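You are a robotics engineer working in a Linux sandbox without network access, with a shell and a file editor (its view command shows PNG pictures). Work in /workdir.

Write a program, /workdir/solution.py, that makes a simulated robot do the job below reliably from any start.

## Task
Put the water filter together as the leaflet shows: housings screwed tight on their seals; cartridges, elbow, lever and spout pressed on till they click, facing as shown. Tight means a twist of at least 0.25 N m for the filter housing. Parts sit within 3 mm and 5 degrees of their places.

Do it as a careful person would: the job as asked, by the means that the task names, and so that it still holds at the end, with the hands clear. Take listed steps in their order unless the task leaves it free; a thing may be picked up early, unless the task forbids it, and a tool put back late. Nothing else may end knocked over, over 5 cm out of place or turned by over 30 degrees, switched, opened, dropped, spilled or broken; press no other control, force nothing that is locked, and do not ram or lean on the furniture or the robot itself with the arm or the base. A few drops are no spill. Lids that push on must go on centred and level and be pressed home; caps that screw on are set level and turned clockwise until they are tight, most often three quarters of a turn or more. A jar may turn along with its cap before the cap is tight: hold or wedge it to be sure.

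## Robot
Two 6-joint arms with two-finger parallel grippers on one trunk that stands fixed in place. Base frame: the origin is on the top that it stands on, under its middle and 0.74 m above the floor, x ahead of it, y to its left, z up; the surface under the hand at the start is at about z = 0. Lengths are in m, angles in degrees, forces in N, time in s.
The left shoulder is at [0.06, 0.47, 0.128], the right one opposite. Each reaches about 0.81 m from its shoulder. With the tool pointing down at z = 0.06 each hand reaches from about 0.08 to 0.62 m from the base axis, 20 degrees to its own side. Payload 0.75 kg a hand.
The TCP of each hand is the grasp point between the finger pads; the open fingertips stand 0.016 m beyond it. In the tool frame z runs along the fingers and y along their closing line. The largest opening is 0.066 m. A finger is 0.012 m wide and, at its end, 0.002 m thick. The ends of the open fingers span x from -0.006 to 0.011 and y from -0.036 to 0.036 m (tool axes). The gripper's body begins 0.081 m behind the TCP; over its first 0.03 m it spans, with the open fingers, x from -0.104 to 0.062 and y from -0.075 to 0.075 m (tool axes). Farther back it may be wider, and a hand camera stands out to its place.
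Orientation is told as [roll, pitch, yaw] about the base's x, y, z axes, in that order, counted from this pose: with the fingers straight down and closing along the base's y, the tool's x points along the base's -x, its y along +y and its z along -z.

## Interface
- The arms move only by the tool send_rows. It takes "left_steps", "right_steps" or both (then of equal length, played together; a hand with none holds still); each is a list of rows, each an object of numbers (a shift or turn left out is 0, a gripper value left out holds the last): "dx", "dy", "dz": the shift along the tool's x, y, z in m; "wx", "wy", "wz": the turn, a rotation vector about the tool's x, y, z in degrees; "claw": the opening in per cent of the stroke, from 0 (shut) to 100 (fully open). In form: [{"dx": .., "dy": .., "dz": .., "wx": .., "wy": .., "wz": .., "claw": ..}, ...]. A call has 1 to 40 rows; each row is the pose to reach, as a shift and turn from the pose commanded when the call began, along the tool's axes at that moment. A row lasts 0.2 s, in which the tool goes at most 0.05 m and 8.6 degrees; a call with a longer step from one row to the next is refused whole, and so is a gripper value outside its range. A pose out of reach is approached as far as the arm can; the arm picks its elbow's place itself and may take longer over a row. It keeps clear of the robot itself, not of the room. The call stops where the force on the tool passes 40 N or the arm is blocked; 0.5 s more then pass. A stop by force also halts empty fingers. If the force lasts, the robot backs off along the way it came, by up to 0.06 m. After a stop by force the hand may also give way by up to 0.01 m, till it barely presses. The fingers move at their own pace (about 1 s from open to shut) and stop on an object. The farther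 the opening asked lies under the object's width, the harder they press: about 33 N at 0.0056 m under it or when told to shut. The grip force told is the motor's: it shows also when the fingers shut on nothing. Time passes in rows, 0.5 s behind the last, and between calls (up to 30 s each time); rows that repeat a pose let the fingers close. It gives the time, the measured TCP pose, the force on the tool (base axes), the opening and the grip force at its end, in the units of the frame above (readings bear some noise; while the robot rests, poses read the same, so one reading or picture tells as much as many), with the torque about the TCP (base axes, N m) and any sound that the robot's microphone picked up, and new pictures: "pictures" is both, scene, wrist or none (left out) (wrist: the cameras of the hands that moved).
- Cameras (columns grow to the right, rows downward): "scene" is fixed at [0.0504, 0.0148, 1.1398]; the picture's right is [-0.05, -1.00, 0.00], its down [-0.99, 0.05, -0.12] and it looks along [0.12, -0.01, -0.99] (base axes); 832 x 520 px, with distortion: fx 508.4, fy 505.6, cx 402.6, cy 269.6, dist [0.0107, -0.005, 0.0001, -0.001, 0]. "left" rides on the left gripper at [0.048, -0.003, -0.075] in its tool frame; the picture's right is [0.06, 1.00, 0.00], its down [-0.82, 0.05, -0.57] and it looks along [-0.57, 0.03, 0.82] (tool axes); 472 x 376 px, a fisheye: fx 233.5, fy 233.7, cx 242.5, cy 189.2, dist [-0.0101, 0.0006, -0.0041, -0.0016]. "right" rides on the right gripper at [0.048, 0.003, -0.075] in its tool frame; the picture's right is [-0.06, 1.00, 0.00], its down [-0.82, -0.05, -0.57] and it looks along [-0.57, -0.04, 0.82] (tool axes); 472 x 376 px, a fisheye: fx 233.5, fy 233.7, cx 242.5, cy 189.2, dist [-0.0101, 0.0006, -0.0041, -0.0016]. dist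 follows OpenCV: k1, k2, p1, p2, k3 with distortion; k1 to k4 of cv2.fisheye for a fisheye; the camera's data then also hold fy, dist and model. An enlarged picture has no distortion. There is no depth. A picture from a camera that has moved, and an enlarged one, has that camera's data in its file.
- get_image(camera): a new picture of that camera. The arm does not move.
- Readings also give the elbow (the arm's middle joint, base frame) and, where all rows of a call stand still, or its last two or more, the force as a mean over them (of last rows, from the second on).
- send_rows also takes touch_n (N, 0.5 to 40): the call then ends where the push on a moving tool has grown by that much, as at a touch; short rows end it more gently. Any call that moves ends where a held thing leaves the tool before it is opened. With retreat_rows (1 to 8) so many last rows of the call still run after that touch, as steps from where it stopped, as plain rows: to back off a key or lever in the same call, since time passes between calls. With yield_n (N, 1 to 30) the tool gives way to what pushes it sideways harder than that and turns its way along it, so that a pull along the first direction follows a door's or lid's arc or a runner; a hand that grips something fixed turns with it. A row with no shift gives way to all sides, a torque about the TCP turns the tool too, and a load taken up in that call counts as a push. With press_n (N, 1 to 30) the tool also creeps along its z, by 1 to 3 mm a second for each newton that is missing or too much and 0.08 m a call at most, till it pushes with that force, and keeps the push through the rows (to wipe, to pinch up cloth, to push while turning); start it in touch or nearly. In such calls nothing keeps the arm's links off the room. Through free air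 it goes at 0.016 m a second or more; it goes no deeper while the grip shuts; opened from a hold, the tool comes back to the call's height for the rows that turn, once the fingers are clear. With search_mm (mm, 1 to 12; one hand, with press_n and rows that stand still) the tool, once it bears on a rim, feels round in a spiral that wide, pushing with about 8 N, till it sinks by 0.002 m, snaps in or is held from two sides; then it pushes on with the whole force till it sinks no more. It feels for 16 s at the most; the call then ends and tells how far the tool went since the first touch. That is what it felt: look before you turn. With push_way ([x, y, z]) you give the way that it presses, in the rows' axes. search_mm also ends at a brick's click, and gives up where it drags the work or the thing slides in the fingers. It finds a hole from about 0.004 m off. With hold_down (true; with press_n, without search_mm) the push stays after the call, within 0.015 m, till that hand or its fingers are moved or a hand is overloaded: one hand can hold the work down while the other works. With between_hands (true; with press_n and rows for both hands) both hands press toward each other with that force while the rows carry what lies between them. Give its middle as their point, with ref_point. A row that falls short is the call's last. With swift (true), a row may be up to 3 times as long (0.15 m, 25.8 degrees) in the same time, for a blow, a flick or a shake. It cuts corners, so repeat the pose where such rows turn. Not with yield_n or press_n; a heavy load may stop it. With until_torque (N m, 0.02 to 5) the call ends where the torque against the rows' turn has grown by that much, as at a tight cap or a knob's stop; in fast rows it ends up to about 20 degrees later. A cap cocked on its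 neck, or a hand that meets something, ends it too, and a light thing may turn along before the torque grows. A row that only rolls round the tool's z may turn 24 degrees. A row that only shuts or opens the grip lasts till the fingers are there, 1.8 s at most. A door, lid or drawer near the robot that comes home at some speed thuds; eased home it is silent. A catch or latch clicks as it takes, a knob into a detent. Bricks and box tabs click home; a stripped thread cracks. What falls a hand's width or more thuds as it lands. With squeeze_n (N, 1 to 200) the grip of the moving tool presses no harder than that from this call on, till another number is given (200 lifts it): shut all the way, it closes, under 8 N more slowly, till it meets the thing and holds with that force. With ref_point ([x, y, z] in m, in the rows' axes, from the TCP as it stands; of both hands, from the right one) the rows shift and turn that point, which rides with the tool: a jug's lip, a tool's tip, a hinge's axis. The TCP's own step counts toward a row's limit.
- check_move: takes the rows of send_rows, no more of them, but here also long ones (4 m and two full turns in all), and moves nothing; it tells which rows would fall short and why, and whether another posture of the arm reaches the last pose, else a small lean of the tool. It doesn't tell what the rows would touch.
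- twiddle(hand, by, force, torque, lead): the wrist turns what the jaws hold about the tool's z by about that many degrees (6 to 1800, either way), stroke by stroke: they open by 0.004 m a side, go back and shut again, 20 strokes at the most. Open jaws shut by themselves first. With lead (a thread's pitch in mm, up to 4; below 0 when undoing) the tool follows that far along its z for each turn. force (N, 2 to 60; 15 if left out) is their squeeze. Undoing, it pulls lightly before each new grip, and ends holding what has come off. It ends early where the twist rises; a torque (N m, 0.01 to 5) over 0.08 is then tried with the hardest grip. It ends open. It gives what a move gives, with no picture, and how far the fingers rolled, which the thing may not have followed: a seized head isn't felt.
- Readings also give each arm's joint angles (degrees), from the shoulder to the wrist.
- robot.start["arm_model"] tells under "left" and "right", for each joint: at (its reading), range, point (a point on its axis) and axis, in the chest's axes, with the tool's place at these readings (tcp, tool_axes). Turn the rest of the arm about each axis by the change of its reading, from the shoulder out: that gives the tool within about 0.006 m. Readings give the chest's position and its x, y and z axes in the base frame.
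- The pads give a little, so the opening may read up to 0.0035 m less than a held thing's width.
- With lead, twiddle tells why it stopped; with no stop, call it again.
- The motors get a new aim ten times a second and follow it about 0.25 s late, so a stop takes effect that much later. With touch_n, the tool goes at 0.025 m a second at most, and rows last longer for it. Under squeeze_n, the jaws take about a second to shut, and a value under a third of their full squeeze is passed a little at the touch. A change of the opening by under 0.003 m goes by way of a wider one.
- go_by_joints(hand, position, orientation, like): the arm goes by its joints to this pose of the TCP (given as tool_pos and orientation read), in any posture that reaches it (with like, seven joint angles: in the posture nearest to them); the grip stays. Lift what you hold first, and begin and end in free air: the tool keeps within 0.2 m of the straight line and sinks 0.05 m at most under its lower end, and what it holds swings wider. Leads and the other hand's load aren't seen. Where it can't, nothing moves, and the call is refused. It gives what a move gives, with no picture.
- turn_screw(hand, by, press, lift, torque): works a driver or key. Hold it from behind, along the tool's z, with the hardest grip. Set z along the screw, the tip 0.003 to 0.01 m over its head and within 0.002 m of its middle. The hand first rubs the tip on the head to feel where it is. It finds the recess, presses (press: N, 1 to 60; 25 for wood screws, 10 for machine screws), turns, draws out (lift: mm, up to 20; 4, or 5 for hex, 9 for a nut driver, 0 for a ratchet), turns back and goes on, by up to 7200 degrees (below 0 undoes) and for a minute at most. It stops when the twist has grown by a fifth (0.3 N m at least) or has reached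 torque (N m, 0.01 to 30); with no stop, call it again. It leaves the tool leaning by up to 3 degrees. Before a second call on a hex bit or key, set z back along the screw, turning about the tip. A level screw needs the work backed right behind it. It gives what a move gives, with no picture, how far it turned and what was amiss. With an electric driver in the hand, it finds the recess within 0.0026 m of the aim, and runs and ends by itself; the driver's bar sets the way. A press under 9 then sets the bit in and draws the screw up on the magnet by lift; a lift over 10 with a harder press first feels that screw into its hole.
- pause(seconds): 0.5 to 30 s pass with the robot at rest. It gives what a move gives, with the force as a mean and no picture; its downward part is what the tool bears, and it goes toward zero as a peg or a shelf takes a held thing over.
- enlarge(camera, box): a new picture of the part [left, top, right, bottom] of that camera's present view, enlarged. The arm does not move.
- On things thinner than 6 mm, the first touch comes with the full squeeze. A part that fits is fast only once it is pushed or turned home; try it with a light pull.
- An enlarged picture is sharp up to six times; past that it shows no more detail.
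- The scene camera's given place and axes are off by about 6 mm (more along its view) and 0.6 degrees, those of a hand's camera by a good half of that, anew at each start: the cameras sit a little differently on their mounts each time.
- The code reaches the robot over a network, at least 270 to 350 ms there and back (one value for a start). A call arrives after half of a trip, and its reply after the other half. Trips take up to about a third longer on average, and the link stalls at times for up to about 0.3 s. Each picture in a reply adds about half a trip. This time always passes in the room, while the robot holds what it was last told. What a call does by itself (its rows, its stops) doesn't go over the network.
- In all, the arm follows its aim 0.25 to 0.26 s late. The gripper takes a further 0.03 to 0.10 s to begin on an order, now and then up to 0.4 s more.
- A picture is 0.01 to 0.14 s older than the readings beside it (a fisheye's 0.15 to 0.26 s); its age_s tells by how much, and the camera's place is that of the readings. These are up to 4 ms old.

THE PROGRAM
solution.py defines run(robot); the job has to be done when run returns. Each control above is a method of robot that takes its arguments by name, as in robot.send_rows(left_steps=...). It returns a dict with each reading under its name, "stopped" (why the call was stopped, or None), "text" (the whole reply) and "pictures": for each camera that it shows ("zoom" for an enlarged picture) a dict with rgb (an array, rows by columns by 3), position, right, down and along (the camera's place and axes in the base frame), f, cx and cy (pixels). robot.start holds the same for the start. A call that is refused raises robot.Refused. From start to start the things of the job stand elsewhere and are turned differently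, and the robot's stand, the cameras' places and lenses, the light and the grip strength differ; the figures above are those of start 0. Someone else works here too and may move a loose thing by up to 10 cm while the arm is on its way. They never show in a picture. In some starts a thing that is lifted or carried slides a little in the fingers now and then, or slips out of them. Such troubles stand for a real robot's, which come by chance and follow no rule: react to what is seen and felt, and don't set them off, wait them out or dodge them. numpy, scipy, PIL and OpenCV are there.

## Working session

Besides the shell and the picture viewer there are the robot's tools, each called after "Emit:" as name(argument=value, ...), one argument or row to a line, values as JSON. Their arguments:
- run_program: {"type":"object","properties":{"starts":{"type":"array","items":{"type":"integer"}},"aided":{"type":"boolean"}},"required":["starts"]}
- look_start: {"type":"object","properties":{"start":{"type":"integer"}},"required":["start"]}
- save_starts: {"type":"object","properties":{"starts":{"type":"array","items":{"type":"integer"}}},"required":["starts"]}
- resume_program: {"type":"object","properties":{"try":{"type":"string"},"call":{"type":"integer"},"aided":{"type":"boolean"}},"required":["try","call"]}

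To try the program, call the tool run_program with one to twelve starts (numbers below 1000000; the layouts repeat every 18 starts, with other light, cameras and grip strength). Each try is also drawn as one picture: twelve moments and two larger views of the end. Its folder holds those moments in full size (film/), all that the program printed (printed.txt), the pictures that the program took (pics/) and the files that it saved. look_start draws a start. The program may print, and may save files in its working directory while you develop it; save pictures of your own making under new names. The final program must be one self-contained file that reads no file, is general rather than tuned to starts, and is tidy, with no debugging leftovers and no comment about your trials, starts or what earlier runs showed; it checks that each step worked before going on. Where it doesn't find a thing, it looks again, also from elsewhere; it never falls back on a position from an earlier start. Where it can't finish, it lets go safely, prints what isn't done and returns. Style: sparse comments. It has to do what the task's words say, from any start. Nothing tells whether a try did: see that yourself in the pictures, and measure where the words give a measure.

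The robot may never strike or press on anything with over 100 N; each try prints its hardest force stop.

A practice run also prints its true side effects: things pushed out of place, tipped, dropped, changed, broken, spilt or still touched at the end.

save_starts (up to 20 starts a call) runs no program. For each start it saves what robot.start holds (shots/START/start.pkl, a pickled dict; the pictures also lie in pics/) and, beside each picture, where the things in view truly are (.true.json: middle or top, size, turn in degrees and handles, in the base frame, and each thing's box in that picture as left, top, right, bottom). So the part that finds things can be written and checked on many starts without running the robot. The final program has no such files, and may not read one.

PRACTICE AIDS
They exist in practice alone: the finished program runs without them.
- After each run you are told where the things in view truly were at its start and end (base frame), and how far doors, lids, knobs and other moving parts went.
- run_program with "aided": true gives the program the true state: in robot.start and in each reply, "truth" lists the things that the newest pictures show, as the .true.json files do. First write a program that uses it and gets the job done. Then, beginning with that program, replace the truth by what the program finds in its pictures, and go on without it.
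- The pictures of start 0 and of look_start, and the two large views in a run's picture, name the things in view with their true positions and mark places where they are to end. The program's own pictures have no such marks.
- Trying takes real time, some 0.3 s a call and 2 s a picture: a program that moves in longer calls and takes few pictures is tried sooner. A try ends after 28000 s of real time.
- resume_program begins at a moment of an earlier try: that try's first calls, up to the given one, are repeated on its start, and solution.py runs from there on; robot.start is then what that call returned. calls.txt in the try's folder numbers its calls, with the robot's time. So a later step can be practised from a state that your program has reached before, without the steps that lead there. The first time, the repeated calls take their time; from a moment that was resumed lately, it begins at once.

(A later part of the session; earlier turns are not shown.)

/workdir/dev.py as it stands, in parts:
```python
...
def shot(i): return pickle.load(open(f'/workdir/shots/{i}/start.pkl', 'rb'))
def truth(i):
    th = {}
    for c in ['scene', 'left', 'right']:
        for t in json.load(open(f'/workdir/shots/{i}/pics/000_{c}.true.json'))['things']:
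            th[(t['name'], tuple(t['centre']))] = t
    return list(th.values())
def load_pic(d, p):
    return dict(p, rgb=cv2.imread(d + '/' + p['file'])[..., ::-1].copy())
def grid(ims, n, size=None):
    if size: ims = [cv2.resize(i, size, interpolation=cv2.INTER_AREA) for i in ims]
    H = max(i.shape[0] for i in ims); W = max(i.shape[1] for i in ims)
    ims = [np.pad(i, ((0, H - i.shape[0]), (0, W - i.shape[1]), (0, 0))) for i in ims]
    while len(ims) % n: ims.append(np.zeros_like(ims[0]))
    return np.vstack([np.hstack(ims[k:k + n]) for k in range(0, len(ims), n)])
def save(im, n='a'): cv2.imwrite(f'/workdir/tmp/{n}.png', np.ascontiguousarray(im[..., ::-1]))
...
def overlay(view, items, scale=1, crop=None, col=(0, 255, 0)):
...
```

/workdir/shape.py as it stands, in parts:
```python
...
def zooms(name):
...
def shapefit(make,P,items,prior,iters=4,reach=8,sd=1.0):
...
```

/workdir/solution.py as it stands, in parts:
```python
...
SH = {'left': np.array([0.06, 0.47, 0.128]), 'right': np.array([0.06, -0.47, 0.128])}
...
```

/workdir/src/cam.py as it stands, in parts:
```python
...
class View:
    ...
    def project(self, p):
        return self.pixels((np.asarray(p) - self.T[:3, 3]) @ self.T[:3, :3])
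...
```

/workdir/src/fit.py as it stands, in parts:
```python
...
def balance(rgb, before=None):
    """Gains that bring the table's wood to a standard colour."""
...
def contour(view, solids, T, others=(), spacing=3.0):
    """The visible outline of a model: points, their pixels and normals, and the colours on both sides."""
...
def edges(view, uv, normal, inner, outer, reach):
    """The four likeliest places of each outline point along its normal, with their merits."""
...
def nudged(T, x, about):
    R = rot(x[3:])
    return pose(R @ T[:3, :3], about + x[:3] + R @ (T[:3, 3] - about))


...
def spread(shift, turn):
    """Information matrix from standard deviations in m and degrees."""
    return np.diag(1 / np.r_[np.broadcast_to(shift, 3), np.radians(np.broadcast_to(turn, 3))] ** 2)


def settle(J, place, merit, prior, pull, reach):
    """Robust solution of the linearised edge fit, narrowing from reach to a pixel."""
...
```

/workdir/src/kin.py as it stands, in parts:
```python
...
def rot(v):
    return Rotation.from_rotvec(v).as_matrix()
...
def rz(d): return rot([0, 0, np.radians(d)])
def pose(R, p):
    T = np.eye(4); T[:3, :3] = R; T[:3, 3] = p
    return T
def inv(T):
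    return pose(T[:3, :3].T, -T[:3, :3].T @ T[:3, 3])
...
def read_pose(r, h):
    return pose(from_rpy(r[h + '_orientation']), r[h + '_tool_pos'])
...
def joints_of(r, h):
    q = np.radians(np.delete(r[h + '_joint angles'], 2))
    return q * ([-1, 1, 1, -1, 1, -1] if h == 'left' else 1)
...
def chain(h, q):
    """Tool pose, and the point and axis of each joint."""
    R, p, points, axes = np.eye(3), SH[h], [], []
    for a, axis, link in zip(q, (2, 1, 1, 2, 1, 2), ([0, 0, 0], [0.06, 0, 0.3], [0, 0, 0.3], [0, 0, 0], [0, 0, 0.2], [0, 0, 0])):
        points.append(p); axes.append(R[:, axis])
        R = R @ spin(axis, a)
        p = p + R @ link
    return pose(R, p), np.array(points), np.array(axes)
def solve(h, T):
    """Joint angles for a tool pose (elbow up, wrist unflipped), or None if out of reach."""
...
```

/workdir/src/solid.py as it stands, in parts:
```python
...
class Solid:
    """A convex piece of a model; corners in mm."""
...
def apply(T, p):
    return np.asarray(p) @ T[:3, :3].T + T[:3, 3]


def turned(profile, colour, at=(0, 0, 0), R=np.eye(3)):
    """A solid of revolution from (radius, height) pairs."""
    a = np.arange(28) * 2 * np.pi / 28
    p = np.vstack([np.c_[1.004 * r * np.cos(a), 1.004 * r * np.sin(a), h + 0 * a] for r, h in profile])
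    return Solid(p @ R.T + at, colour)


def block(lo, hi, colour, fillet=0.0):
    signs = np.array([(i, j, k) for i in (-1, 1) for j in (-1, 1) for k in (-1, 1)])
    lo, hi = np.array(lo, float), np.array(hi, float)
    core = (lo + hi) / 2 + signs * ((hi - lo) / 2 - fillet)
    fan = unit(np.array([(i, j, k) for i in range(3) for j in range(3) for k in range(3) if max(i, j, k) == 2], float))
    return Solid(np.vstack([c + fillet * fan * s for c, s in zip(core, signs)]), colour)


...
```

Emit:
run_program(
  starts=[13,9,14],
  aided=true,
)

```text
start 13: the program crashed; ended at 127 s after 53 calls; force stops 0; side effects: none; picture: runs/007_start13/film.png
truly, at the start (base frame, m): water filter foot middle [0.335, 0.051, 0.03], turned -95.0 degrees; filter seal middle [0.27, 0.43, 0.015], turned 90.0 degrees; filter seal middle [0.27, 0.32, 0.015], turned 90.0 degrees; inlet elbow middle [0.482, 0.138, 0.008], turned -154.0 degrees; flow lever middle [0.206, 0.039, 0.012], turned 61.0 degrees; sediment cartridge middle [0.59, 0.338, 0.05], turned 112.0 degrees; carbon cartridge middle [0.319, 0.57, 0.05], turned -108.0 degrees; filter housing middle [0.329, -0.352, 0.076], turned -153.0 degrees; filter housing middle [0.156, -0.113, 0.072], turned 64.0 degrees; filter spout middle [0.421, -0.255, 0.088], turned -93.0 degrees; grey cartridge tray middle [0.345, 0.375, 0.01], turned -90.0 degrees; grey housing tray middle [0.357, -0.252, 0.01], turned -93.0 degrees
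truly, at the end (base frame, m): water filter foot middle [0.335, 0.051, 0.03], turned -95.0 degrees; filter seal middle [0.27, 0.43, 0.015], turned 90.0 degrees; filter seal middle [0.27, 0.32, 0.015], turned 90.0 degrees; inlet elbow middle [0.482, 0.138, 0.008], turned -154.0 degrees; flow lever middle [0.206, 0.039, 0.012], turned 61.0 degrees; sediment cartridge middle [0.59, 0.338, 0.05], turned 112.0 degrees; carbon cartridge middle [0.319, 0.57, 0.05], turned -108.0 degrees; filter housing middle [0.329, -0.352, 0.076], turned -153.0 degrees; filter housing middle [0.156, -0.113, 0.072], turned 64.0 degrees; filter spout middle [0.421, -0.255, 0.088], turned -93.0 degrees; filter leaflet middle [0.625, 0.059, 0.133], turned -90.0 degrees; grey housing tray middle [0.357, -0.252, 0.01], turned -93.0 degrees; grey cartridge tray middle [0.345, 0.375, 0.01], turned -90.0 degrees
Traceback (most recent call last):
  File "solution.py", line 248, in run
    T = tool([0.36, 0.06 * SIDE[h] + th['filter leaflet']['centre'][1], 0.26], -SIDE[h] * 30, 0)
                                     ~~^^^^^^^^^^^^^^^^^^
KeyError: 'filter leaflet'

start 9: the program crashed; ended at 286 s after 122 calls; force stops 0; side effects: none; picture: runs/007_start9/film.png
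truly, at the start (base frame, m): water filter foot middle [0.244, 0.02, 0.03], turned 110.0 degrees; filter seal middle [0.194, 0.366, 0.015], turned 96.0 degrees; filter seal middle [0.206, 0.257, 0.015], turned 96.0 degrees; inlet elbow middle [0.279, 0.199, 0.016], turned 60.0 degrees; flow lever middle [0.332, -0.212, 0.016], turned -25.0 degrees; sediment cartridge middle [0.37, 0.426, 0.054], turned 176.0 degrees; carbon cartridge middle [0.274, 0.378, 0.054], turned -177.0 degrees; filter housing middle [0.52, -0.268, 0.072], turned 177.0 degrees; filter housing middle [0.301, -0.406, 0.076], turned 45.0 degrees; filter spout middle [0.333, -0.309, 0.088], turned -91.0 degrees; filter leaflet middle [0.558, 0.011, 0.133], turned -94.0 degrees; grey cartridge tray middle [0.275, 0.319, 0.01], turned -84.0 degrees; grey housing tray middle [0.268, -0.308, 0.01], turned -91.0 degrees
truly, at the end (base frame, m): water filter foot middle [0.244, 0.02, 0.03], turned 110.0 degrees; filter seal middle [0.194, 0.366, 0.015], turned 96.0 degrees; filter seal middle [0.206, 0.257, 0.015], turned 96.0 degrees; inlet elbow middle [0.279, 0.199, 0.016], turned 60.0 degrees; flow lever middle [0.332, -0.212, 0.016], turned -25.0 degrees; sediment cartridge middle [0.37, 0.426, 0.054], turned 176.0 degrees; carbon cartridge middle [0.274, 0.378, 0.054], turned -177.0 degrees; filter housing middle [0.52, -0.268, 0.072], turned 177.0 degrees; filter housing middle [0.301, -0.406, 0.076], turned 45.0 degrees; filter spout middle [0.333, -0.309, 0.088], turned -91.0 degrees; filter leaflet middle [0.558, 0.011, 0.133], turned -94.0 degrees; grey housing tray middle [0.268, -0.308, 0.01], turned -91.0 degrees; grey cartridge tray middle [0.275, 0.319, 0.01], turned -84.0 degrees
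Traceback (most recent call last):
  File "solution.py", line 249, in run
    rec('fmove', robot.go_by_joints(hand=h, position=list(T[:3, 3]), orientation=list(to_rpy(T[:3, :3]))), cmd=T, hand=h)
                 ~~~~~~~~~~~~~~~~~~^^^^^^^^^^^^^^^^^^^^^^^^^^^^^^^^^^^^^^^^^^^^^^^^^^^^^^^^^^^^^^^^^^^^^^
Refused: it found no way there; nothing moved

start 14: the program crashed; ended at 273 s after 122 calls; force stops 0; side effects: none; picture: runs/007_start14/film.png
truly, at the start (base frame, m): water filter foot middle [0.228, 0.029, 0.03], turned -75.0 degrees; filter seal middle [0.289, 0.412, 0.015], turned 94.0 degrees; filter seal middle [0.297, 0.303, 0.015], turned 94.0 degrees; inlet elbow middle [0.469, 0.103, 0.008], turned 166.0 degrees; flow lever middle [0.188, -0.304, 0.012], turned -2.0 degrees; sediment cartridge middle [0.418, 0.376, 0.054], turned 26.0 degrees; carbon cartridge middle [0.425, 0.026, 0.05], turned 14.0 degrees; filter housing middle [0.151, -0.186, 0.072], turned -15.0 degrees; filter housing middle [0.425, -0.104, 0.072], turned -83.0 degrees; filter spout middle [0.421, -0.318, 0.088], turned -88.0 degrees; grey housing tray middle [0.357, -0.32, 0.01], turned -88.0 degrees; filter leaflet middle [0.625, 0.01, 0.133], turned -90.0 degrees; grey cartridge tray middle [0.368, 0.363, 0.01], turned -86.0 degrees
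truly, at the end (base frame, m): water filter foot middle [0.228, 0.029, 0.03], turned -75.0 degrees; filter seal middle [0.289, 0.412, 0.015], turned 94.0 degrees; filter seal middle [0.297, 0.303, 0.015], turned 94.0 degrees; inlet elbow middle [0.469, 0.103, 0.008], turned 166.0 degrees; flow lever middle [0.188, -0.304, 0.012], turned -2.0 degrees; sediment cartridge middle [0.418, 0.376, 0.054], turned 26.0 degrees; carbon cartridge middle [0.425, 0.026, 0.05], turned 14.0 degrees; filter housing middle [0.151, -0.186, 0.072], turned -15.0 degrees; filter housing middle [0.425, -0.104, 0.072], turned -83.0 degrees; filter spout middle [0.421, -0.318, 0.088], turned -88.0 degrees; grey cartridge tray middle [0.368, 0.363, 0.01], turned -86.0 degrees; grey housing tray middle [0.357, -0.32, 0.01], turned -88.0 degrees; filter leaflet middle [0.625, 0.01, 0.133], turned -90.0 degrees
Traceback (most recent call last):
  File "solution.py", line 249, in run
    rec('fmove', robot.go_by_joints(hand=h, position=list(T[:3, 3]), orientation=list(to_rpy(T[:3, :3]))), cmd=T, hand=h)
                 ~~~~~~~~~~~~~~~~~~^^^^^^^^^^^^^^^^^^^^^^^^^^^^^^^^^^^^^^^^^^^^^^^^^^^^^^^^^^^^^^^^^^^^^^
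Refused: it found no way there; nothing moved
```

```bash
cd /workdir; export OMP_NUM_THREADS=1 OPENBLAS_NUM_THREADS=1; cat > t5.py <<'EOF'
from dev import *
out={}
for s in (13,14,9):
    d=f'runs/007_start{s}'; L=pickle.load(open(d+'/log.pkl','rb'))
    t=[t for t in truth(s) if 'foot' in t['name']][0]; B=pose(rz(t['yaw']),[*t['centre'][:2],0])
    for i,l in enumerate(L):
        if l['tag']=='pic':
            h=l['hand']; p=load_pic(d,l['pics'][h]); v=View(p,gain=balance(p['rgb']))
            best=max((Fit([v],MODELS['foot'],pose(B[:3,:3],B[:3,3]+o),spread(0.03,3),reaches=(24,12,6,3)) for o in [np.zeros(3),*np.eye(3)[:2]*0.02,*np.eye(3)[:2]*-0.02]),key=lambda f:f.score)
            out.setdefault((s,h),[]).append(dict(told=v.T,fit=best.T,info=best.info,about=best.about,score=best.score,count=best.count,M=read_pose(L[i-1],h),cmd=L[i-1]['cmd'],B=B,q=joints_of(L[i-1],h),force=L[i-1][h+'_wrist_force'],torque=L[i-1][h+'_wrist_torque'],file=(d,l['pics'][h])))
pickle.dump(out,open('tmp/cal.pkl','wb'))
for k in [(14,'left'),(9,'right')]:
    prev=None
    for o in out[k][:20]:
        qc=solve(k[1],o['cmd']); q=solve(k[1],o['M'])
        if prev is not None: print(k[1][0],round(o['score'],2),np.round(np.degrees(q)).astype(int),''.join('+' if d>0 else '-' for d in qc-prev),np.round(np.degrees(qc-q),1),np.round((o['M']-o['cmd'])[:3,3]*1000))
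        prev=qc
EOF
python3 t5.py | sed 's/  */ /g'
```

```text
l 0.81 [-70 2 84 0 94 43] -+-++- [-0.2 0.1 -0.9 0.2 0.3 -0.4] [ 0. 2. -4.]
l 0.92 [-85 3 80 16 96 31] -+-++- [-0. -0.2 -0.6 0.2 0. -0.1] [-1. 1. -5.]
l 0.86 [-75 -6 79 5 105 0] +---+- [-0.1 -1.9 -0.3 0.1 0. -0.4] [ 1. -6. -12.]
l 0.88 [-69 4 78 0 99 -6] ++---- [ 0.2 -0.2 -0.4 -0.1 -0.4 -0.2] [-1. 1. -4.]
l 0.74 [-56 4 77 0 99 -5] ++-+++ [ 0.5 -0. -0.8 -0. 0.1 0.2] [-3. -0. -4.]
l 0.73 [-56 4 78 0 99 6] --+--+ [ 0. -0.5 0. -0.1 -0.2 0.5] [ 0. -0. -3.]
l 0.66 [-50 -5 79 0 107 21] +-++++ [ 0.2 -1.8 0.1 0.1 0.2 0.3] [ 3. -6. -9.]
l 0.7 [-58 -5 93 0 95 -9] -++--- [ 0. -0.7 0.2 0. -0.5 -0.1] [ 0. -0. -3.]
l 0.73 [-63 -4 96 0 88 0] -+++-+ [ 0. -0. -0.3 -0. -0. 0.5] [-1. 1. -2.]
l 0.81 [-61 10 75 0 96 -26] ++--+- [ 0.2 -0.3 -0.6 -0. 0. -0.1] [-2. 0. -5.]
l 0.92 [-76 13 70 0 98 -33] -+-++- [-0.1 -0.2 -0.5 0.2 0. -0.1] [-0. 1. -4.]
l 0.9 [-49 6 77 -23 95 -27] +-+--+ [ 0.3 -1.9 -0.1 -0.4 -0.1 0.2] [ 2. -4. -14.]
l 0.94 [ -57 1 74 -25 97 -104] ----+- [-0.1 -1.7 -1. -0.4 0.3 -0.1] [ 5. -4. -17.]
l 0.87 [ -56 27 57 -37 90 -116] ++---- [ 0.1 -0.1 -0.9 -0.3 0. -0.3] [-1. 2. -6.]
l 0.98 [ -70 18 54 0 111 -119] ---++- [-0.1 -2.6 -0.1 0.3 -0.1 0.1] [ 2. -7. -19.]
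l 0.99 [ -74 34 36 0 111 -115] -+---+ [-0.1 -0.3 -0.6 0. 0.1 0.4] [ 1. 0. -5.]
l 0.97 [-78 29 38 0 115 -49] --+-++ [-0.1 -2.1 -0.7 0.1 0. 0.2] [ 1. -5. -20.]
l 0.74 [-71 -8 78 -3 110 -62] +-+--- [ 0.2 -1.8 0.3 -0.1 -0.1 -0.1] [ 1. -7. -8.]
l 0.89 [-41 -29 107 -32 73 -78] +-+--- [ 0.2 -1.5 0.5 -0.4 -0.8 -0. ] [ 2. -3. -6.]
r 0.93 [ 72 -10 84 1 107 10] +--+++ [ 0.2 -1.6 -0.5 0.1 0.2 0.2] [ 3. 4. -10.]
r 0.87 [ 68 11 74 5 100 5] -+-+-- [-0.2 0.3 -1.4 0.2 0. -0.1] [-3. -4. -5.]
r 0.92 [74 16 70 0 95 -3] ++---- [ 0.2 -0.2 -0.8 -0.3 -0.2 -0.3] [-0. -3. -6.]
r 0.91 [ 70 23 56 0 101 -6] -+--+- [-0.1 -0.3 -0.9 0.1 0.4 0.2] [-0. -0. -7.]
r 0.82 [ 77 13 75 0 95 -29] +-++-- [ 0.2 -2.1 -0.1 -0.1 -0.2 -0.3] [ 1. 2. -16.]
r 0.83 [ 62 3 78 -1 97 -85] --+-+- [-0.2 -1.8 -0. -0. 0.1 -0.1] [ 1. 5. -12.]
r 0.94 [ 69 9 70 -12 86 -82] ++---+ [ 0.1 -0.3 -0.6 -0.3 -0.5 0.1] [-1. -2. -7.]
r 0.87 [ 78 -5 85 -29 79 -70] +-+--+ [ 0.3 -1.8 0.2 -0.5 -0.3 0.2] [ 2. 5. -12.]
r 0.8 [ 63 -17 109 -4 81 -42] --++++ [-0.1 -1.3 0. 0.1 0. 0.1] [ 1. 2. -7.]
r 0.96 [ 55 -20 102 16 75 -45] ---+-- [-0.2 -1.4 -0.6 0.4 -0.5 -0.3] [ 1. 1. -13.]
r 0.92 [ 68 -26 124 -5 51 -18] +-+--+ [ 0.1 -1.3 -0.2 -0. -0.1 0.2] [ 1. 1. -9.]
r 0.94 [ 70 -15 92 1 70 61] ++-+++ [-0.1 -0.2 -0.5 0.2 -0.1 -0.2] [-0. -1. -5.]
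r 0.9 [ 72 -5 104 -7 43 92] +++--+ [ 0. 0.1 -0.2 -0. -0.2 0. ] [-0. -2. -1.]
r 0.89 [ 76 16 64 0 101 99] ++-+++ [ 0.2 -0. -1.1 -0.1 0.6 0.1] [ 1. -1. -6.]
r 0.96 [ 52 15 60 14 104 71] ---++- [-0.3 -1.9 -0.8 0.4 0.2 -0.2] [ 3. 4. -19.]
r 0.82 [ 53 -3 77 27 104 84] +-++++ [ 0.1 -1.8 0.2 0.5 -0. -0. ] [ 6. 4. -10.]
r 0.76 [ 76 6 59 0 116 53] ++--+- [ 0.2 0.1 -1. -0.4 0.3 -0.4] [-0. -0. -4.]
r 0.84 [ 74 22 38 6 113 140] -+-+-+ [-0. -0.6 -0.1 0. -0.3 0.3] [ 0. 1. -5.]
r 0.96 [ 68 28 46 0 106 155] -++--+ [-0.3 -0.5 0.4 0.1 -0.4 0.3] [-2. 1. -3.]
```

```bash
cd /workdir; export OMP_NUM_THREADS=1 OPENBLAS_NUM_THREADS=1; cat > t6.py <<'EOF'
from dev import *
from scipy.optimize import least_squares
out=pickle.load(open('tmp/cal.pkl','rb'))
def loads(h,q):
    T,P,A=chain(h,q)
    ms=[(0.8,(P[1]+P[2])/2,1),(0.8,P[2]+0.6*(P[4]-P[2]),2),(0.9,apply(T,[-0.01,0,-0.11]),5)]
    return np.array([sum(A[j]@np.cross(c-P[j],[0,0,-9.81*m]) for m,c,k in ms if k>=j) for j in range(6)])
for (s,h),obs in out.items():
    obs=[o for o in obs if o['score']>0.65]
    X=inv(obs[0]['M'])@obs[0]['told']
    for i,o in enumerate(obs):
        o['q']=solve(h,o['told']@inv(X)); o['tau']=loads(h,o['q']); o['qc']=solve(h,o['cmd'])
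        o['dir']=np.sign(o['qc']-obs[i-1]['qc']) if i else np.zeros(6)
    def res(x,mode,raw=False):
        r=[]
        B=nudged(obs[0]['B'],np.r_[x[12:14]/1000,0,0,0,np.radians(x[14])],obs[0]['B'][:3,3])
        for o in obs:
            dq=x[:6].copy()
            if mode>=1: dq+=x[15:21]*o['tau']
            if mode>=2: dq+=x[21:27]*o['dir']
            if mode>=3: dq+=x[27:33]*np.tanh(o['tau']/0.05)
            C=chain(h,o['q']+np.radians(dq))[0]@X@pose(rot(np.radians(x[9:12])),x[6:9]/1000)
            pred=o['told']@inv(C)@B
            e=gap(pred,o['fit'],o['about'])
            cov=np.linalg.inv(o['info'])+np.linalg.inv(spread(0.0003,0.08))
            r.append(e*[1e3,1e3,1e3,57.3,57.3,57.3] if raw else np.linalg.cholesky(np.linalg.inv(cov)).T@e)
        if raw: return np.array(r)
        return np.r_[np.concatenate(r),x[:6]/[1,1,1,3,3,3],x[6:9]/3,x[9:12]/0.3,x[12:15]/[.4,.4,.4],x[15:]/0.5]
    for mode in (0,1,2,3):
        x=least_squares(res,np.zeros(33),args=(mode,),loss='soft_l1',max_nfev=15).x
        print(s,h[0],mode,len(obs),'rms',np.round(np.sqrt((res(x,mode,True)**2).mean(0)),2),end=' ')
        print('off',np.round(x[:6],1),'cam',np.round(x[6:12],1)) if mode==0 else print(np.round(x[9+6*mode:15+6*mode],2))
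EOF
python3 t6.py | sed 's/  */ /g'
```

```text
13 l 0 26 rms [1.43 1.58 2.41 0.36 0.39 0.14] off [-0.6 0.1 -0.3 0.8 -0.6 -2.3] cam [-1.3 -1. 6.1 -0.4 0. -0. ]
13 l 1 26 rms [1.38 1.54 2.61 0.3 0.39 0.13] [ 0. -0.03 -0.14 -0.08 -0.16 -0.01]
13 l 2 26 rms [1.24 1.58 2.65 0.26 0.43 0.13] [0.02 0.01 0. 0.03 0. 0.01]
13 l 3 26 rms [1.24 1.58 2.66 0.32 0.4 0.14] [-0. 0.04 0.05 0.04 0. -0. ]
14 l 0 26 rms [0.29 0.4 0.58 0.46 0.39 0.08] off [-1.6 0.3 0. 4.4 -0.4 -1.4] cam [ 1.1 -0.8 -1.1 -0.1 0.6 -0.8]
14 l 1 26 rms [0.22 0.34 0.57 0.4 0.45 0.07] [-0. -0.01 0.1 -0.25 -0.43 0.17]
14 l 2 26 rms [0.73 0.9 0.96 0.55 0.31 0.1 ] [-0.02 -0.04 -0.05 0.01 -0.01 0. ]
14 l 3 26 rms [0.5 0.73 0.88 0.49 0.32 0.07] [ 0. 0.1 -0.1 0.05 -0.02 0.08]
14 r 0 26 rms [0.27 0.39 0.54 0.26 0.25 0.11] off [-0.6 0.1 0. 2.3 -0.4 1.2] cam [-0.8 1.8 -1. -0.2 0.2 0.2]
14 r 1 26 rms [0.28 0.38 0.52 0.27 0.25 0.11] [-0. 0.01 0.03 0.02 -0.05 -0.13]
14 r 2 26 rms [0.28 0.45 0.61 0.32 0.25 0.11] [-0.01 0. -0. -0.01 0.01 0. ]
14 r 3 26 rms [0.36 0.49 0.64 0.32 0.27 0.16] [ 0. -0.2 0.1 0.04 -0. -0.02]
9 l 0 26 rms [0.24 0.35 0.77 0.41 0.31 0.08] off [ 1.7 -0.4 0.5 -4.3 -0. 0.2] cam [ 2.7 -0.7 6.8 0.2 0.3 -0.1]
9 l 1 26 rms [0.39 0.44 0.66 0.27 0.51 0.1 ] [ 0. -0. 0.07 -0.79 -0.88 -0.11]
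9 l 2 26 rms [0.52 0.47 0.86 0.34 0.51 0.16] [-0.01 0.01 -0.02 -0.02 -0. -0.01]
9 l 3 26 rms [0.69 0.62 0.84 0.35 0.49 0.12] [-0. 0.23 0.06 -0.04 -0.07 -0.22]
9 r 0 26 rms [0.37 0.56 0.65 0.3 0.23 0.08] off [ 0.6 0.3 -0.2 -1.2 0.1 -2.8] cam [ 2. 0.5 -3.5 0.4 0. 0.2]
9 r 1 26 rms [0.35 0.56 0.76 0.29 0.21 0.08] [ 0. -0.02 -0.1 0.06 0.04 0.04]
9 r 2 26 rms [0.4 0.68 1.05 0.42 0.28 0.09] [ 0.01 -0.01 -0.01 0.01 0. -0.03]
9 r 3 26 rms [0.35 0.63 0.98 0.36 0.26 0.07] [-0. 0.01 -0.01 0.03 0.04 0.07]
```

```bash
cd /workdir; export OMP_NUM_THREADS=1 OPENBLAS_NUM_THREADS=1; python3 -c "
from dev import *
d='runs/007_start9'; L=pickle.load(open(d+'/log.pkl','rb'))
c=[l for l in L if l['tag']=='claw']; z=[l for l in L if l['tag']=='clawzoom']; g=[l for l in L if l['tag']=='gzoom']
print([l['left_gripper_width'] for l in c], [l['left_grasp_force'] for l in c], [l['t'] for l in c])
gam=lambda im:(255*(im/255.)**0.6).astype(np.uint8)
a=grid([gam(load_pic(d,c[i]['pics']['left'])['rgb']) for i in (0,2,3)],3)
b=grid([gam(load_pic(d,l['pics']['zoom'])['rgb'][:,120:720]) for l in g]+[gam(load_pic(d,z[3]['pics']['zoom'])['rgb'])],3,(472,420))
save(np.vstack([a,b]))
"
```

```text
[0.066, 0.04, 0.0172, 0.0001, 0.0659] [0.0, 0.1, 0.1, 18.4, 0.0] [133.0, 135.4, 137.8, 140.0, 142.8]
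```

View /workdir/tmp/a.png

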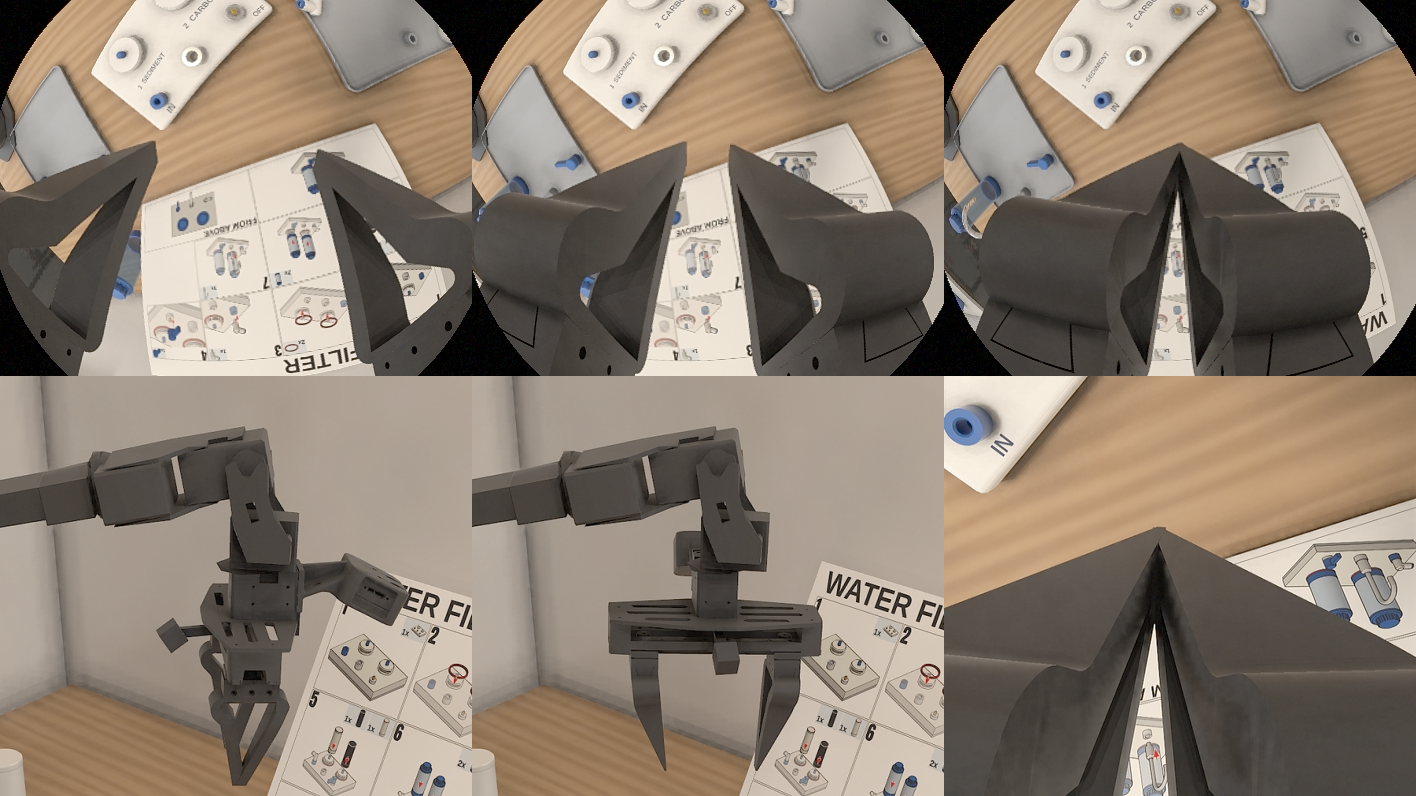

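```bash
cd /workdir; export OMP_NUM_THREADS=1 OPENBLAS_NUM_THREADS=1; cat > t7.py <<'EOF'
from shape import *
def fingers(P,w):
    m=[]
    for s in (-1,1):
        tip=[(x,y,16) for x in (P['tx0'],P['tx1']) for y in (0,P['ty'])]
        mid=[(x,y,-30) for x in (P['bx0'],P['bx1']) for y in (P['gap'],P['by'])]
        root=[(x,y,z) for x,z in ((P['bx0'],-30),(P['bx1']+1,-30),(-24,-50),(-24,-81),(33,-45),(33,-81)) for y in (P['gap'],P['by']+(3 if z==-30 else 9))]
        for pts,c in ((tip+mid,'black'),(root,None)):
            m.append(Solid((np.array(pts,float)+[0,w*500,0])*[1,s,1],c))
    return m
groups=[]
for i in list(range(18)):
    d=shot(i)
    for h in ('left','right'):
        p=d['pictures'][h]; v=View(p,gain=balance(p['rgb'])); v.T=inv(read_pose(d,h))@v.T
        groups.append([[(v,d[h+'_gripper_width'])],np.eye(4)])
for s in (9,14):
    d=f'runs/007_start{s}'; L=pickle.load(open(d+'/log.pkl','rb')); vs=[]
    for l in L:
        if l['tag']=='claw': w=l['left_gripper_width']; M=read_pose(l,'left'); p=load_pic(d,l['pics']['left']); g=balance(p['rgb'])
        elif l['tag']=='clawzoom': p=load_pic(d,l['pics']['zoom'])
        else: continue
        v=View(p,gain=g); v.T=inv(M)@v.T; vs.append((v,w))
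    groups.append([vs,np.eye(4)])
P=dict(tx0=-2,tx1=7,ty=2,bx0=-16,bx1=20,gap=2,by=16); keys=list(P); prior=spread(0.003,0.25)
for it,reach in enumerate((16,12,8,6,4,4)):
    H=np.eye(len(keys))/3**2; g=np.zeros(len(keys)); cache={}; sc=[]
    for G_ in groups:
        vs,T=G_
        for k in range(2):
            rows=[]; about=apply(T,[0,0,0])
            for v,w in vs:
                w=round(w,4)
                if w not in cache: cache[w]=[fingers(P,w)]+[fingers(dict(P,**{k:P[k]+0.2}),w) for k in keys]
                M=cache[w]
                p,uv,n,a,b=contour(v,M[0],T); pl,me=edges(v,uv,n,a,b,reach)
                G=np.stack([np.sum((v.project(p+d)-uv)*n,1) for d in np.eye(3)*1e-5],1)*1e5
                def dist(m):
                    _,u2,n2,_,_=contour(v,m,T,spacing=1.5); d,i=cKDTree(np.c_[u2,10*n2]).query(np.c_[uv,10*n])
                    return np.where(d<5,np.sum((u2[i]-uv)*n2[i],1),np.nan)
                S=np.zeros((len(p),len(keys)))
                if k: d0=dist(M[0]); S=np.nan_to_num(np.stack([(dist(m)-d0)/0.2 for m in M[1:]],1))
                rows.append((np.c_[G,np.cross(p-about,G)],pl,me,S))
            J,pl,me,S=(np.vstack(r) for r in zip(*rows))
            if not k:
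                x,_,sup=settle(J,pl,me,prior,prior@gap(np.eye(4),T,about),reach); T=G_[1]=nudged(T,x,about); sc.append(sup.mean())
        w=me*np.exp(-0.5*(pl/(reach/3))**2); j=w.argmax(1); r=pl[np.arange(len(j)),j]; w=w.max(1)*0.3
        A=(J*w[:,None]).T@J+prior; B=(J*w[:,None]).T@S
        H+=(S*w[:,None]).T@S-B.T@np.linalg.solve(A,B); g+=S.T@(w*r)-B.T@np.linalg.solve(A,J.T@(w*r)+prior@gap(np.eye(4),T,about))
    x=np.linalg.solve(H,g)
    for k,d in zip(keys,x): P[k]+=d
    off=np.array([G[1][:3,3] for G in groups])*1000
    print({k:round(float(v),2) for k,v in P.items()},round(np.mean(sc),2),off.mean(0),off.std(0))
print('9:',inv(groups[-2][1])[:3,3]@groups[-2][0][0][0].T[:3,:3]*1000,'14:',inv(groups[-1][1])[:3,3]@groups[-1][0][0][0].T[:3,:3]*1000)
vs,T=groups[-2]; ims=[]
for k in (0,4,5):
    v,w=vs[k]; M=fingers(P,w)
    for m in M: m.colour=m.colour or 'grey'
    ims.append(overlay(v,[(M,T)]))
save(grid(ims,3))
EOF
time python3 t7.py && echo ok
```

```text
{'tx0': -1.71, 'tx1': 8.38, 'ty': 0.89, 'bx0': -15.12, 'bx1': 18.69, 'gap': 2.99, 'by': 18.21} 0.79 [ 1.5543 -0.244  -2.2478] [2.4174 1.7864 3.0476]
{'tx0': -1.97, 'tx1': 8.43, 'ty': 0.41, 'bx0': -15.71, 'bx1': 18.24, 'gap': 3.24, 'by': 18.77} 0.93 [ 0.4251 -0.2527 -0.2221] [2.3538 1.8074 3.2157]
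{'tx0': -2.17, 'tx1': 8.32, 'ty': 0.13, 'bx0': -16.13, 'bx1': 17.84, 'gap': 3.36, 'by': 19.46} 0.93 [ 0.556  -0.2553 -0.1543] [2.3518 1.8122 3.2228]
{'tx0': -2.04, 'tx1': 8.38, 'ty': 0.22, 'bx0': -16.3, 'bx1': 17.74, 'gap': 3.48, 'by': 20.0} 0.93 [ 0.7495 -0.2567 -0.1311] [2.3536 1.8143 3.22  ]
{'tx0': -2.07, 'tx1': 8.26, 'ty': 0.51, 'bx0': -16.68, 'bx1': 17.53, 'gap': 3.65, 'by': 20.55} 0.94 [ 0.6838 -0.2553 -0.1405] [2.3554 1.8148 3.2239]
{'tx0': -1.96, 'tx1': 8.28, 'ty': 0.84, 'bx0': -17.12, 'bx1': 17.54, 'gap': 3.92, 'by': 20.88} 0.94 [ 0.707  -0.2534 -0.1367] [2.3601 1.815  3.2306]
9: [ 1.8802 -0.0752  6.3459] 14: [ 2.0631 -1.0654 -2.3635]
ok
real	0m4.508s
user	0m4.271s
sys	0m0.180s
```

```bash
cd /workdir; export OMP_NUM_THREADS=1 OPENBLAS_NUM_THREADS=1
python3 -c "
from dev import *
for i in range(18):
    th=truth(i); t=[t for t in th if 'foot' in t['name']][0]; B=pose(rz(t['yaw']),[*t['centre'][:2],0])
    dist=lambda p:'%d/%d'%tuple(round(np.linalg.norm((np.array(p)-SH[h])[:2])*100) for h in ('left','right'))
    print(i,int(t['yaw']),' '.join(n+' '+dist(apply(B,np.array(p)/1000)) for n,p in dict(n1=(-50,30,0),n2=(50,30,0),IN=(-72,-47,0),sp=(0,-47,0),lv=(72,-47,0)).items()),'|',' '.join(t['name'].replace('filter ','').replace('inlet ','').replace('flow ','')[:3]+' '+dist(t['centre']) for t in th if not any(k in t['name'] for k in ('foot','tray','leaflet','seal'))))
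"
```

```text
0 94 n1 54/49 n2 45/58 IN 59/52 sp 53/57 lv 47/64 | elb 40/70 lev 76/21 sed 55/67 car 33/99 hou 69/32 hou 88/54 spo 81/38
1 -48 n1 44/67 n2 54/64 IN 43/61 sp 50/58 lv 57/56 | elb 43/95 lev 48/48 sed 39/105 car 54/103 hou 77/25 hou 68/35 spo 76/41
2 2 n1 38/62 n2 43/65 IN 45/54 sp 47/56 lv 51/59 | elb 43/100 lev 58/51 sed 36/95 car 18/83 hou 69/43 hou 80/26 spo 78/42
3 -92 n1 55/57 n2 63/49 IN 49/56 sp 55/49 lv 62/43 | elb 62/63 lev 61/36 sed 38/92 car 24/70 hou 75/51 hou 81/26 spo 92/36
4 -92 n1 54/56 n2 62/48 IN 48/55 sp 54/48 lv 61/42 | elb 37/70 lev 83/17 sed 42/90 car 44/53 hou 88/46 hou 71/29 spo 84/33
5 -91 n1 42/62 n2 50/52 IN 36/62 sp 43/55 lv 50/48 | elb 54/60 lev 61/39 sed 32/91 car 31/104 hou 62/53 hou 93/31 spo 82/32
6 -86 n1 62/59 n2 71/53 IN 56/56 sp 63/50 lv 69/45 | elb 36/85 lev 100/46 sed 36/58 car 53/52 hou 63/36 hou 82/37 spo 89/35
7 114 n1 63/37 n2 53/44 IN 64/42 sp 57/46 lv 50/51 | elb 55/58 lev 65/53 sed 20/74 car 41/75 hou 81/30 hou 78/42 spo 92/31
8 38 n1 43/58 n2 42/67 IN 51/52 sp 50/59 lv 50/66 | elb 38/98 lev 84/18 sed 33/94 car 33/86 hou 66/52 hou 87/27 spo 81/38
9 110 n1 54/47 n2 44/54 IN 56/51 sp 49/56 lv 42/61 | elb 35/70 lev 73/37 sed 31/95 car 23/87 hou 87/50 hou 91/25 spo 83/32
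10 7 n1 43/65 n2 49/70 IN 49/57 sp 52/61 lv 56/66 | elb 50/96 lev 34/65 sed 37/99 car 36/110 hou 62/55 hou 74/37 spo 83/37
11 175 n1 54/66 n2 47/62 IN 51/74 sp 45/71 lv 40/69 | elb 33/83 lev 54/41 sed 58/101 car 44/53 hou 69/31 hou 82/23 spo 82/36
12 -96 n1 55/52 n2 64/43 IN 49/52 sp 56/45 lv 62/38 | elb 62/91 lev 83/29 sed 36/86 car 57/79 hou 68/56 hou 78/45 spo 94/36
13 -95 n1 48/65 n2 56/56 IN 42/64 sp 47/57 lv 53/50 | elb 54/74 lev 46/53 sed 55/97 car 28/107 hou 86/29 hou 59/37 spo 81/42
14 -75 n1 43/58 n2 53/50 IN 40/57 sp 47/50 lv 54/44 | elb 55/70 lev 78/21 sed 37/92 car 57/62 hou 66/30 hou 68/52 spo 87/39
15 180 n1 49/59 n2 45/56 IN 45/67 sp 40/65 lv 37/62 | elb 52/76 lev 64/61 sed 30/102 car 43/81 hou 63/33 hou 84/54 spo 80/38
16 38 n1 46/49 n2 43/57 IN 54/43 sp 51/49 lv 50/55 | elb 46/90 lev 70/31 sed 51/68 car 59/54 hou 70/24 hou 87/21 spo 83/34
17 -64 n1 46/53 n2 55/46 IN 45/50 sp 52/44 lv 59/39 | elb 20/77 lev 71/47 sed 28/96 car 65/53 hou 56/61 hou 76/27 spo 91/30
```

```bash
cd /workdir; export OMP_NUM_THREADS=1 OPENBLAS_NUM_THREADS=1; cat > t8.py <<'EOF'
from dev import *
out=pickle.load(open('tmp/cal.pkl','rb'))
def loads(h,q):
    T,P,A=chain(h,q)
    ms=[(0.8,(P[1]+P[2])/2,1),(0.8,P[2]+0.6*(P[4]-P[2]),2),(0.9,apply(T,[-0.01,0,-0.11]),5)]
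    return np.array([sum(A[j]@np.cross(c-P[j],[0,0,-9.81*m]) for m,c,k in ms if k>=j) for j in range(6)])
rows=[]
for (s,h),obs in out.items():
    for a,b in zip(obs[:-1],obs[1:]):
        q=solve(h,b['M']); qc=solve(h,b['cmd']); d=np.degrees(qc-solve(h,a['cmd'])); T,P,A=chain(h,q)
        rows.append((s,h,np.degrees(qc-q),d,loads(h,q),np.linalg.norm((P[4]-P[0])[:2]),np.linalg.norm((T[:3,3]-P[0])[:2])))
for j in range(6):
    R=[r for r in rows if abs(r[3][j])>4]
    e=np.array([r[2][j] for r in R]); s=np.sign([r[3][j] for r in R]); t=np.array([r[4][j] for r in R])
    if j==1: t=np.array([r[5] for r in R])
    X=np.c_[np.ones(len(e)),t,s,s*np.abs(t)]; c=np.linalg.lstsq(X,e,rcond=1e-3)[0]; res=e-X@c
    print(j,len(e),c,'rms',res.std().round(2),'t',t.min().round(2),t.max().round(2),[round(float(np.mean([x*g for x,g,r in zip(res,s,R) if r[:2]==k])),2) for k in out])
for s in (0,5,10,15):
    th=truth(s); print(s,end=' ')
    for tn,pn in (('cartridge tray','seal'),('housing tray','spout')):
        t=[t for t in th if tn in t['name']][0]; T=pose(rz(t['yaw']),t['centre'])
        print([np.round(apply(inv(T),np.array(p['centre'])+(rz(p['yaw'])@[0,0.0273,0] if pn=='spout' else 0))[:2]*1000) for p in th if pn in p['name']],end=' ')
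    print()
from shape import *
def tray(P,hold):
    m=[Solid([np.array([sx*(135-P['cr']),sy*(135-P['cr']),z])+rz(a)@[P['cr']-(0 if z else P['in']),0,0] for sx in(-1,1) for sy in(-1,1) for a in range(0,360,15) for z in (0,P['h'])],'grey')]
    return m
P=dict(cr=14,h=11,**{'in':0}); its=[]
for n in ('cartridge tray','housing tray'):
    for v,t,s in zooms(n):
        f=Fit([v],tray(P,0),pose(rz(t['yaw']),[*t['centre'][:2],0]),spread(0.01,0.7),reaches=(30,15,8)); its.append([v,f.T])
P=shapefit(lambda P:tray(P,0),P,its,spread(0.01,0.7),reach=8,sd=3)
def rack(P): return [block([x+dx-3.5,-75-35,4],[x+dx+3.5,-75+35,13],'red') for x in (-55,55) for dx in (-11,11)]+[turned([(9.5,4),(9.5,20)],'red',(0,100,0))]
ims=[overlay(v,[(tray(P,0),T)],1) for v,T,_ in its[2:3]]
v,T,_=its[2]; ims=[overlay(v,[(rack(P),T)],1,60)]
def leaflet(P): return [Solid([[x,y,z+d] for x in(-210,210) for y,z in ((-96.5,0),(P['y'],263)) for d in (0,2)],'white')]
P=dict(y=96.5); its=[]
for s in (0,4,13,16,10,15):
    d=shot(s); p=d['pictures']['scene']; v=View(p,gain=balance(p['rgb'])); t=[t for t in truth(s if s not in (13,10) else 31 if s==13 else 10) if 'leaflet' in t['name']]
    if t: its.append([v,Fit([v],leaflet(P),pose(rz(t[0]['yaw']),[*t[0]['centre'][:2],0]),spread(0.01,0.7),reaches=(12,6)).T])
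P=shapefit(leaflet,P,its,spread(0.01,0.7),reach=8,sd=10)
ims.append(overlay(its[2][0],[(leaflet(P),its[2][1])],1,50))
save(grid(ims,2))
EOF
python3 t8.py | sed 's/np.float64//g'
```

```text
0 96 [0.043  0.     0.1756 0.    ] rms 0.12 t 0.0 0.0 [0.01, -0.03, -0.06, 0.07, 0.01]
1 90 [ 0.0464 -2.9133  0.4963  1.0144] rms 0.19 t 0.19 0.5 [-0.04, 0.07, -0.1, 0.08, 0.01]
2 84 [ 1.1833 -0.3602  0.071   0.0767] rms 0.28 t 3.56 4.54 [0.07, 0.0, -0.11, 0.06, 0.02]
3 79 [-0.0209 -0.5426  0.1739  0.0224] rms 0.16 t -0.57 0.54 [-0.01, 0.01, -0.06, 0.09, -0.0]
4 84 [-0.018  -0.4105  0.1948 -0.0663] rms 0.19 t -0.2 0.55 [0.04, -0.04, 0.04, -0.06, 0.02]
5 108 [ 0.0192 -0.9357  0.2055 -0.023 ] rms 0.15 t -0.05 0.07 [-0.03, 0.05, -0.0, 0.01, -0.03]
0 [array([-55., -76.]), array([ 55., -75.])] [array([-0., 92.])] 
5 [array([-55., -75.]), array([ 55., -75.])] [array([ 0., 92.])] 
10 [array([-55., -74.]), array([ 55., -75.])] [array([-0., 93.])] 
15 [array([-54., -76.]), array([ 56., -75.])] [array([-0., 92.])] 
cr=16.01(0.52) h=7.59(0.59) in=-0.38(0.32) scores [(0.92), (0.66), (0.97), (0.93), (0.68), (0.92)]
y=89.96(2.20) scores [(0.84), (0.77), (0.57), (0.63)]
```

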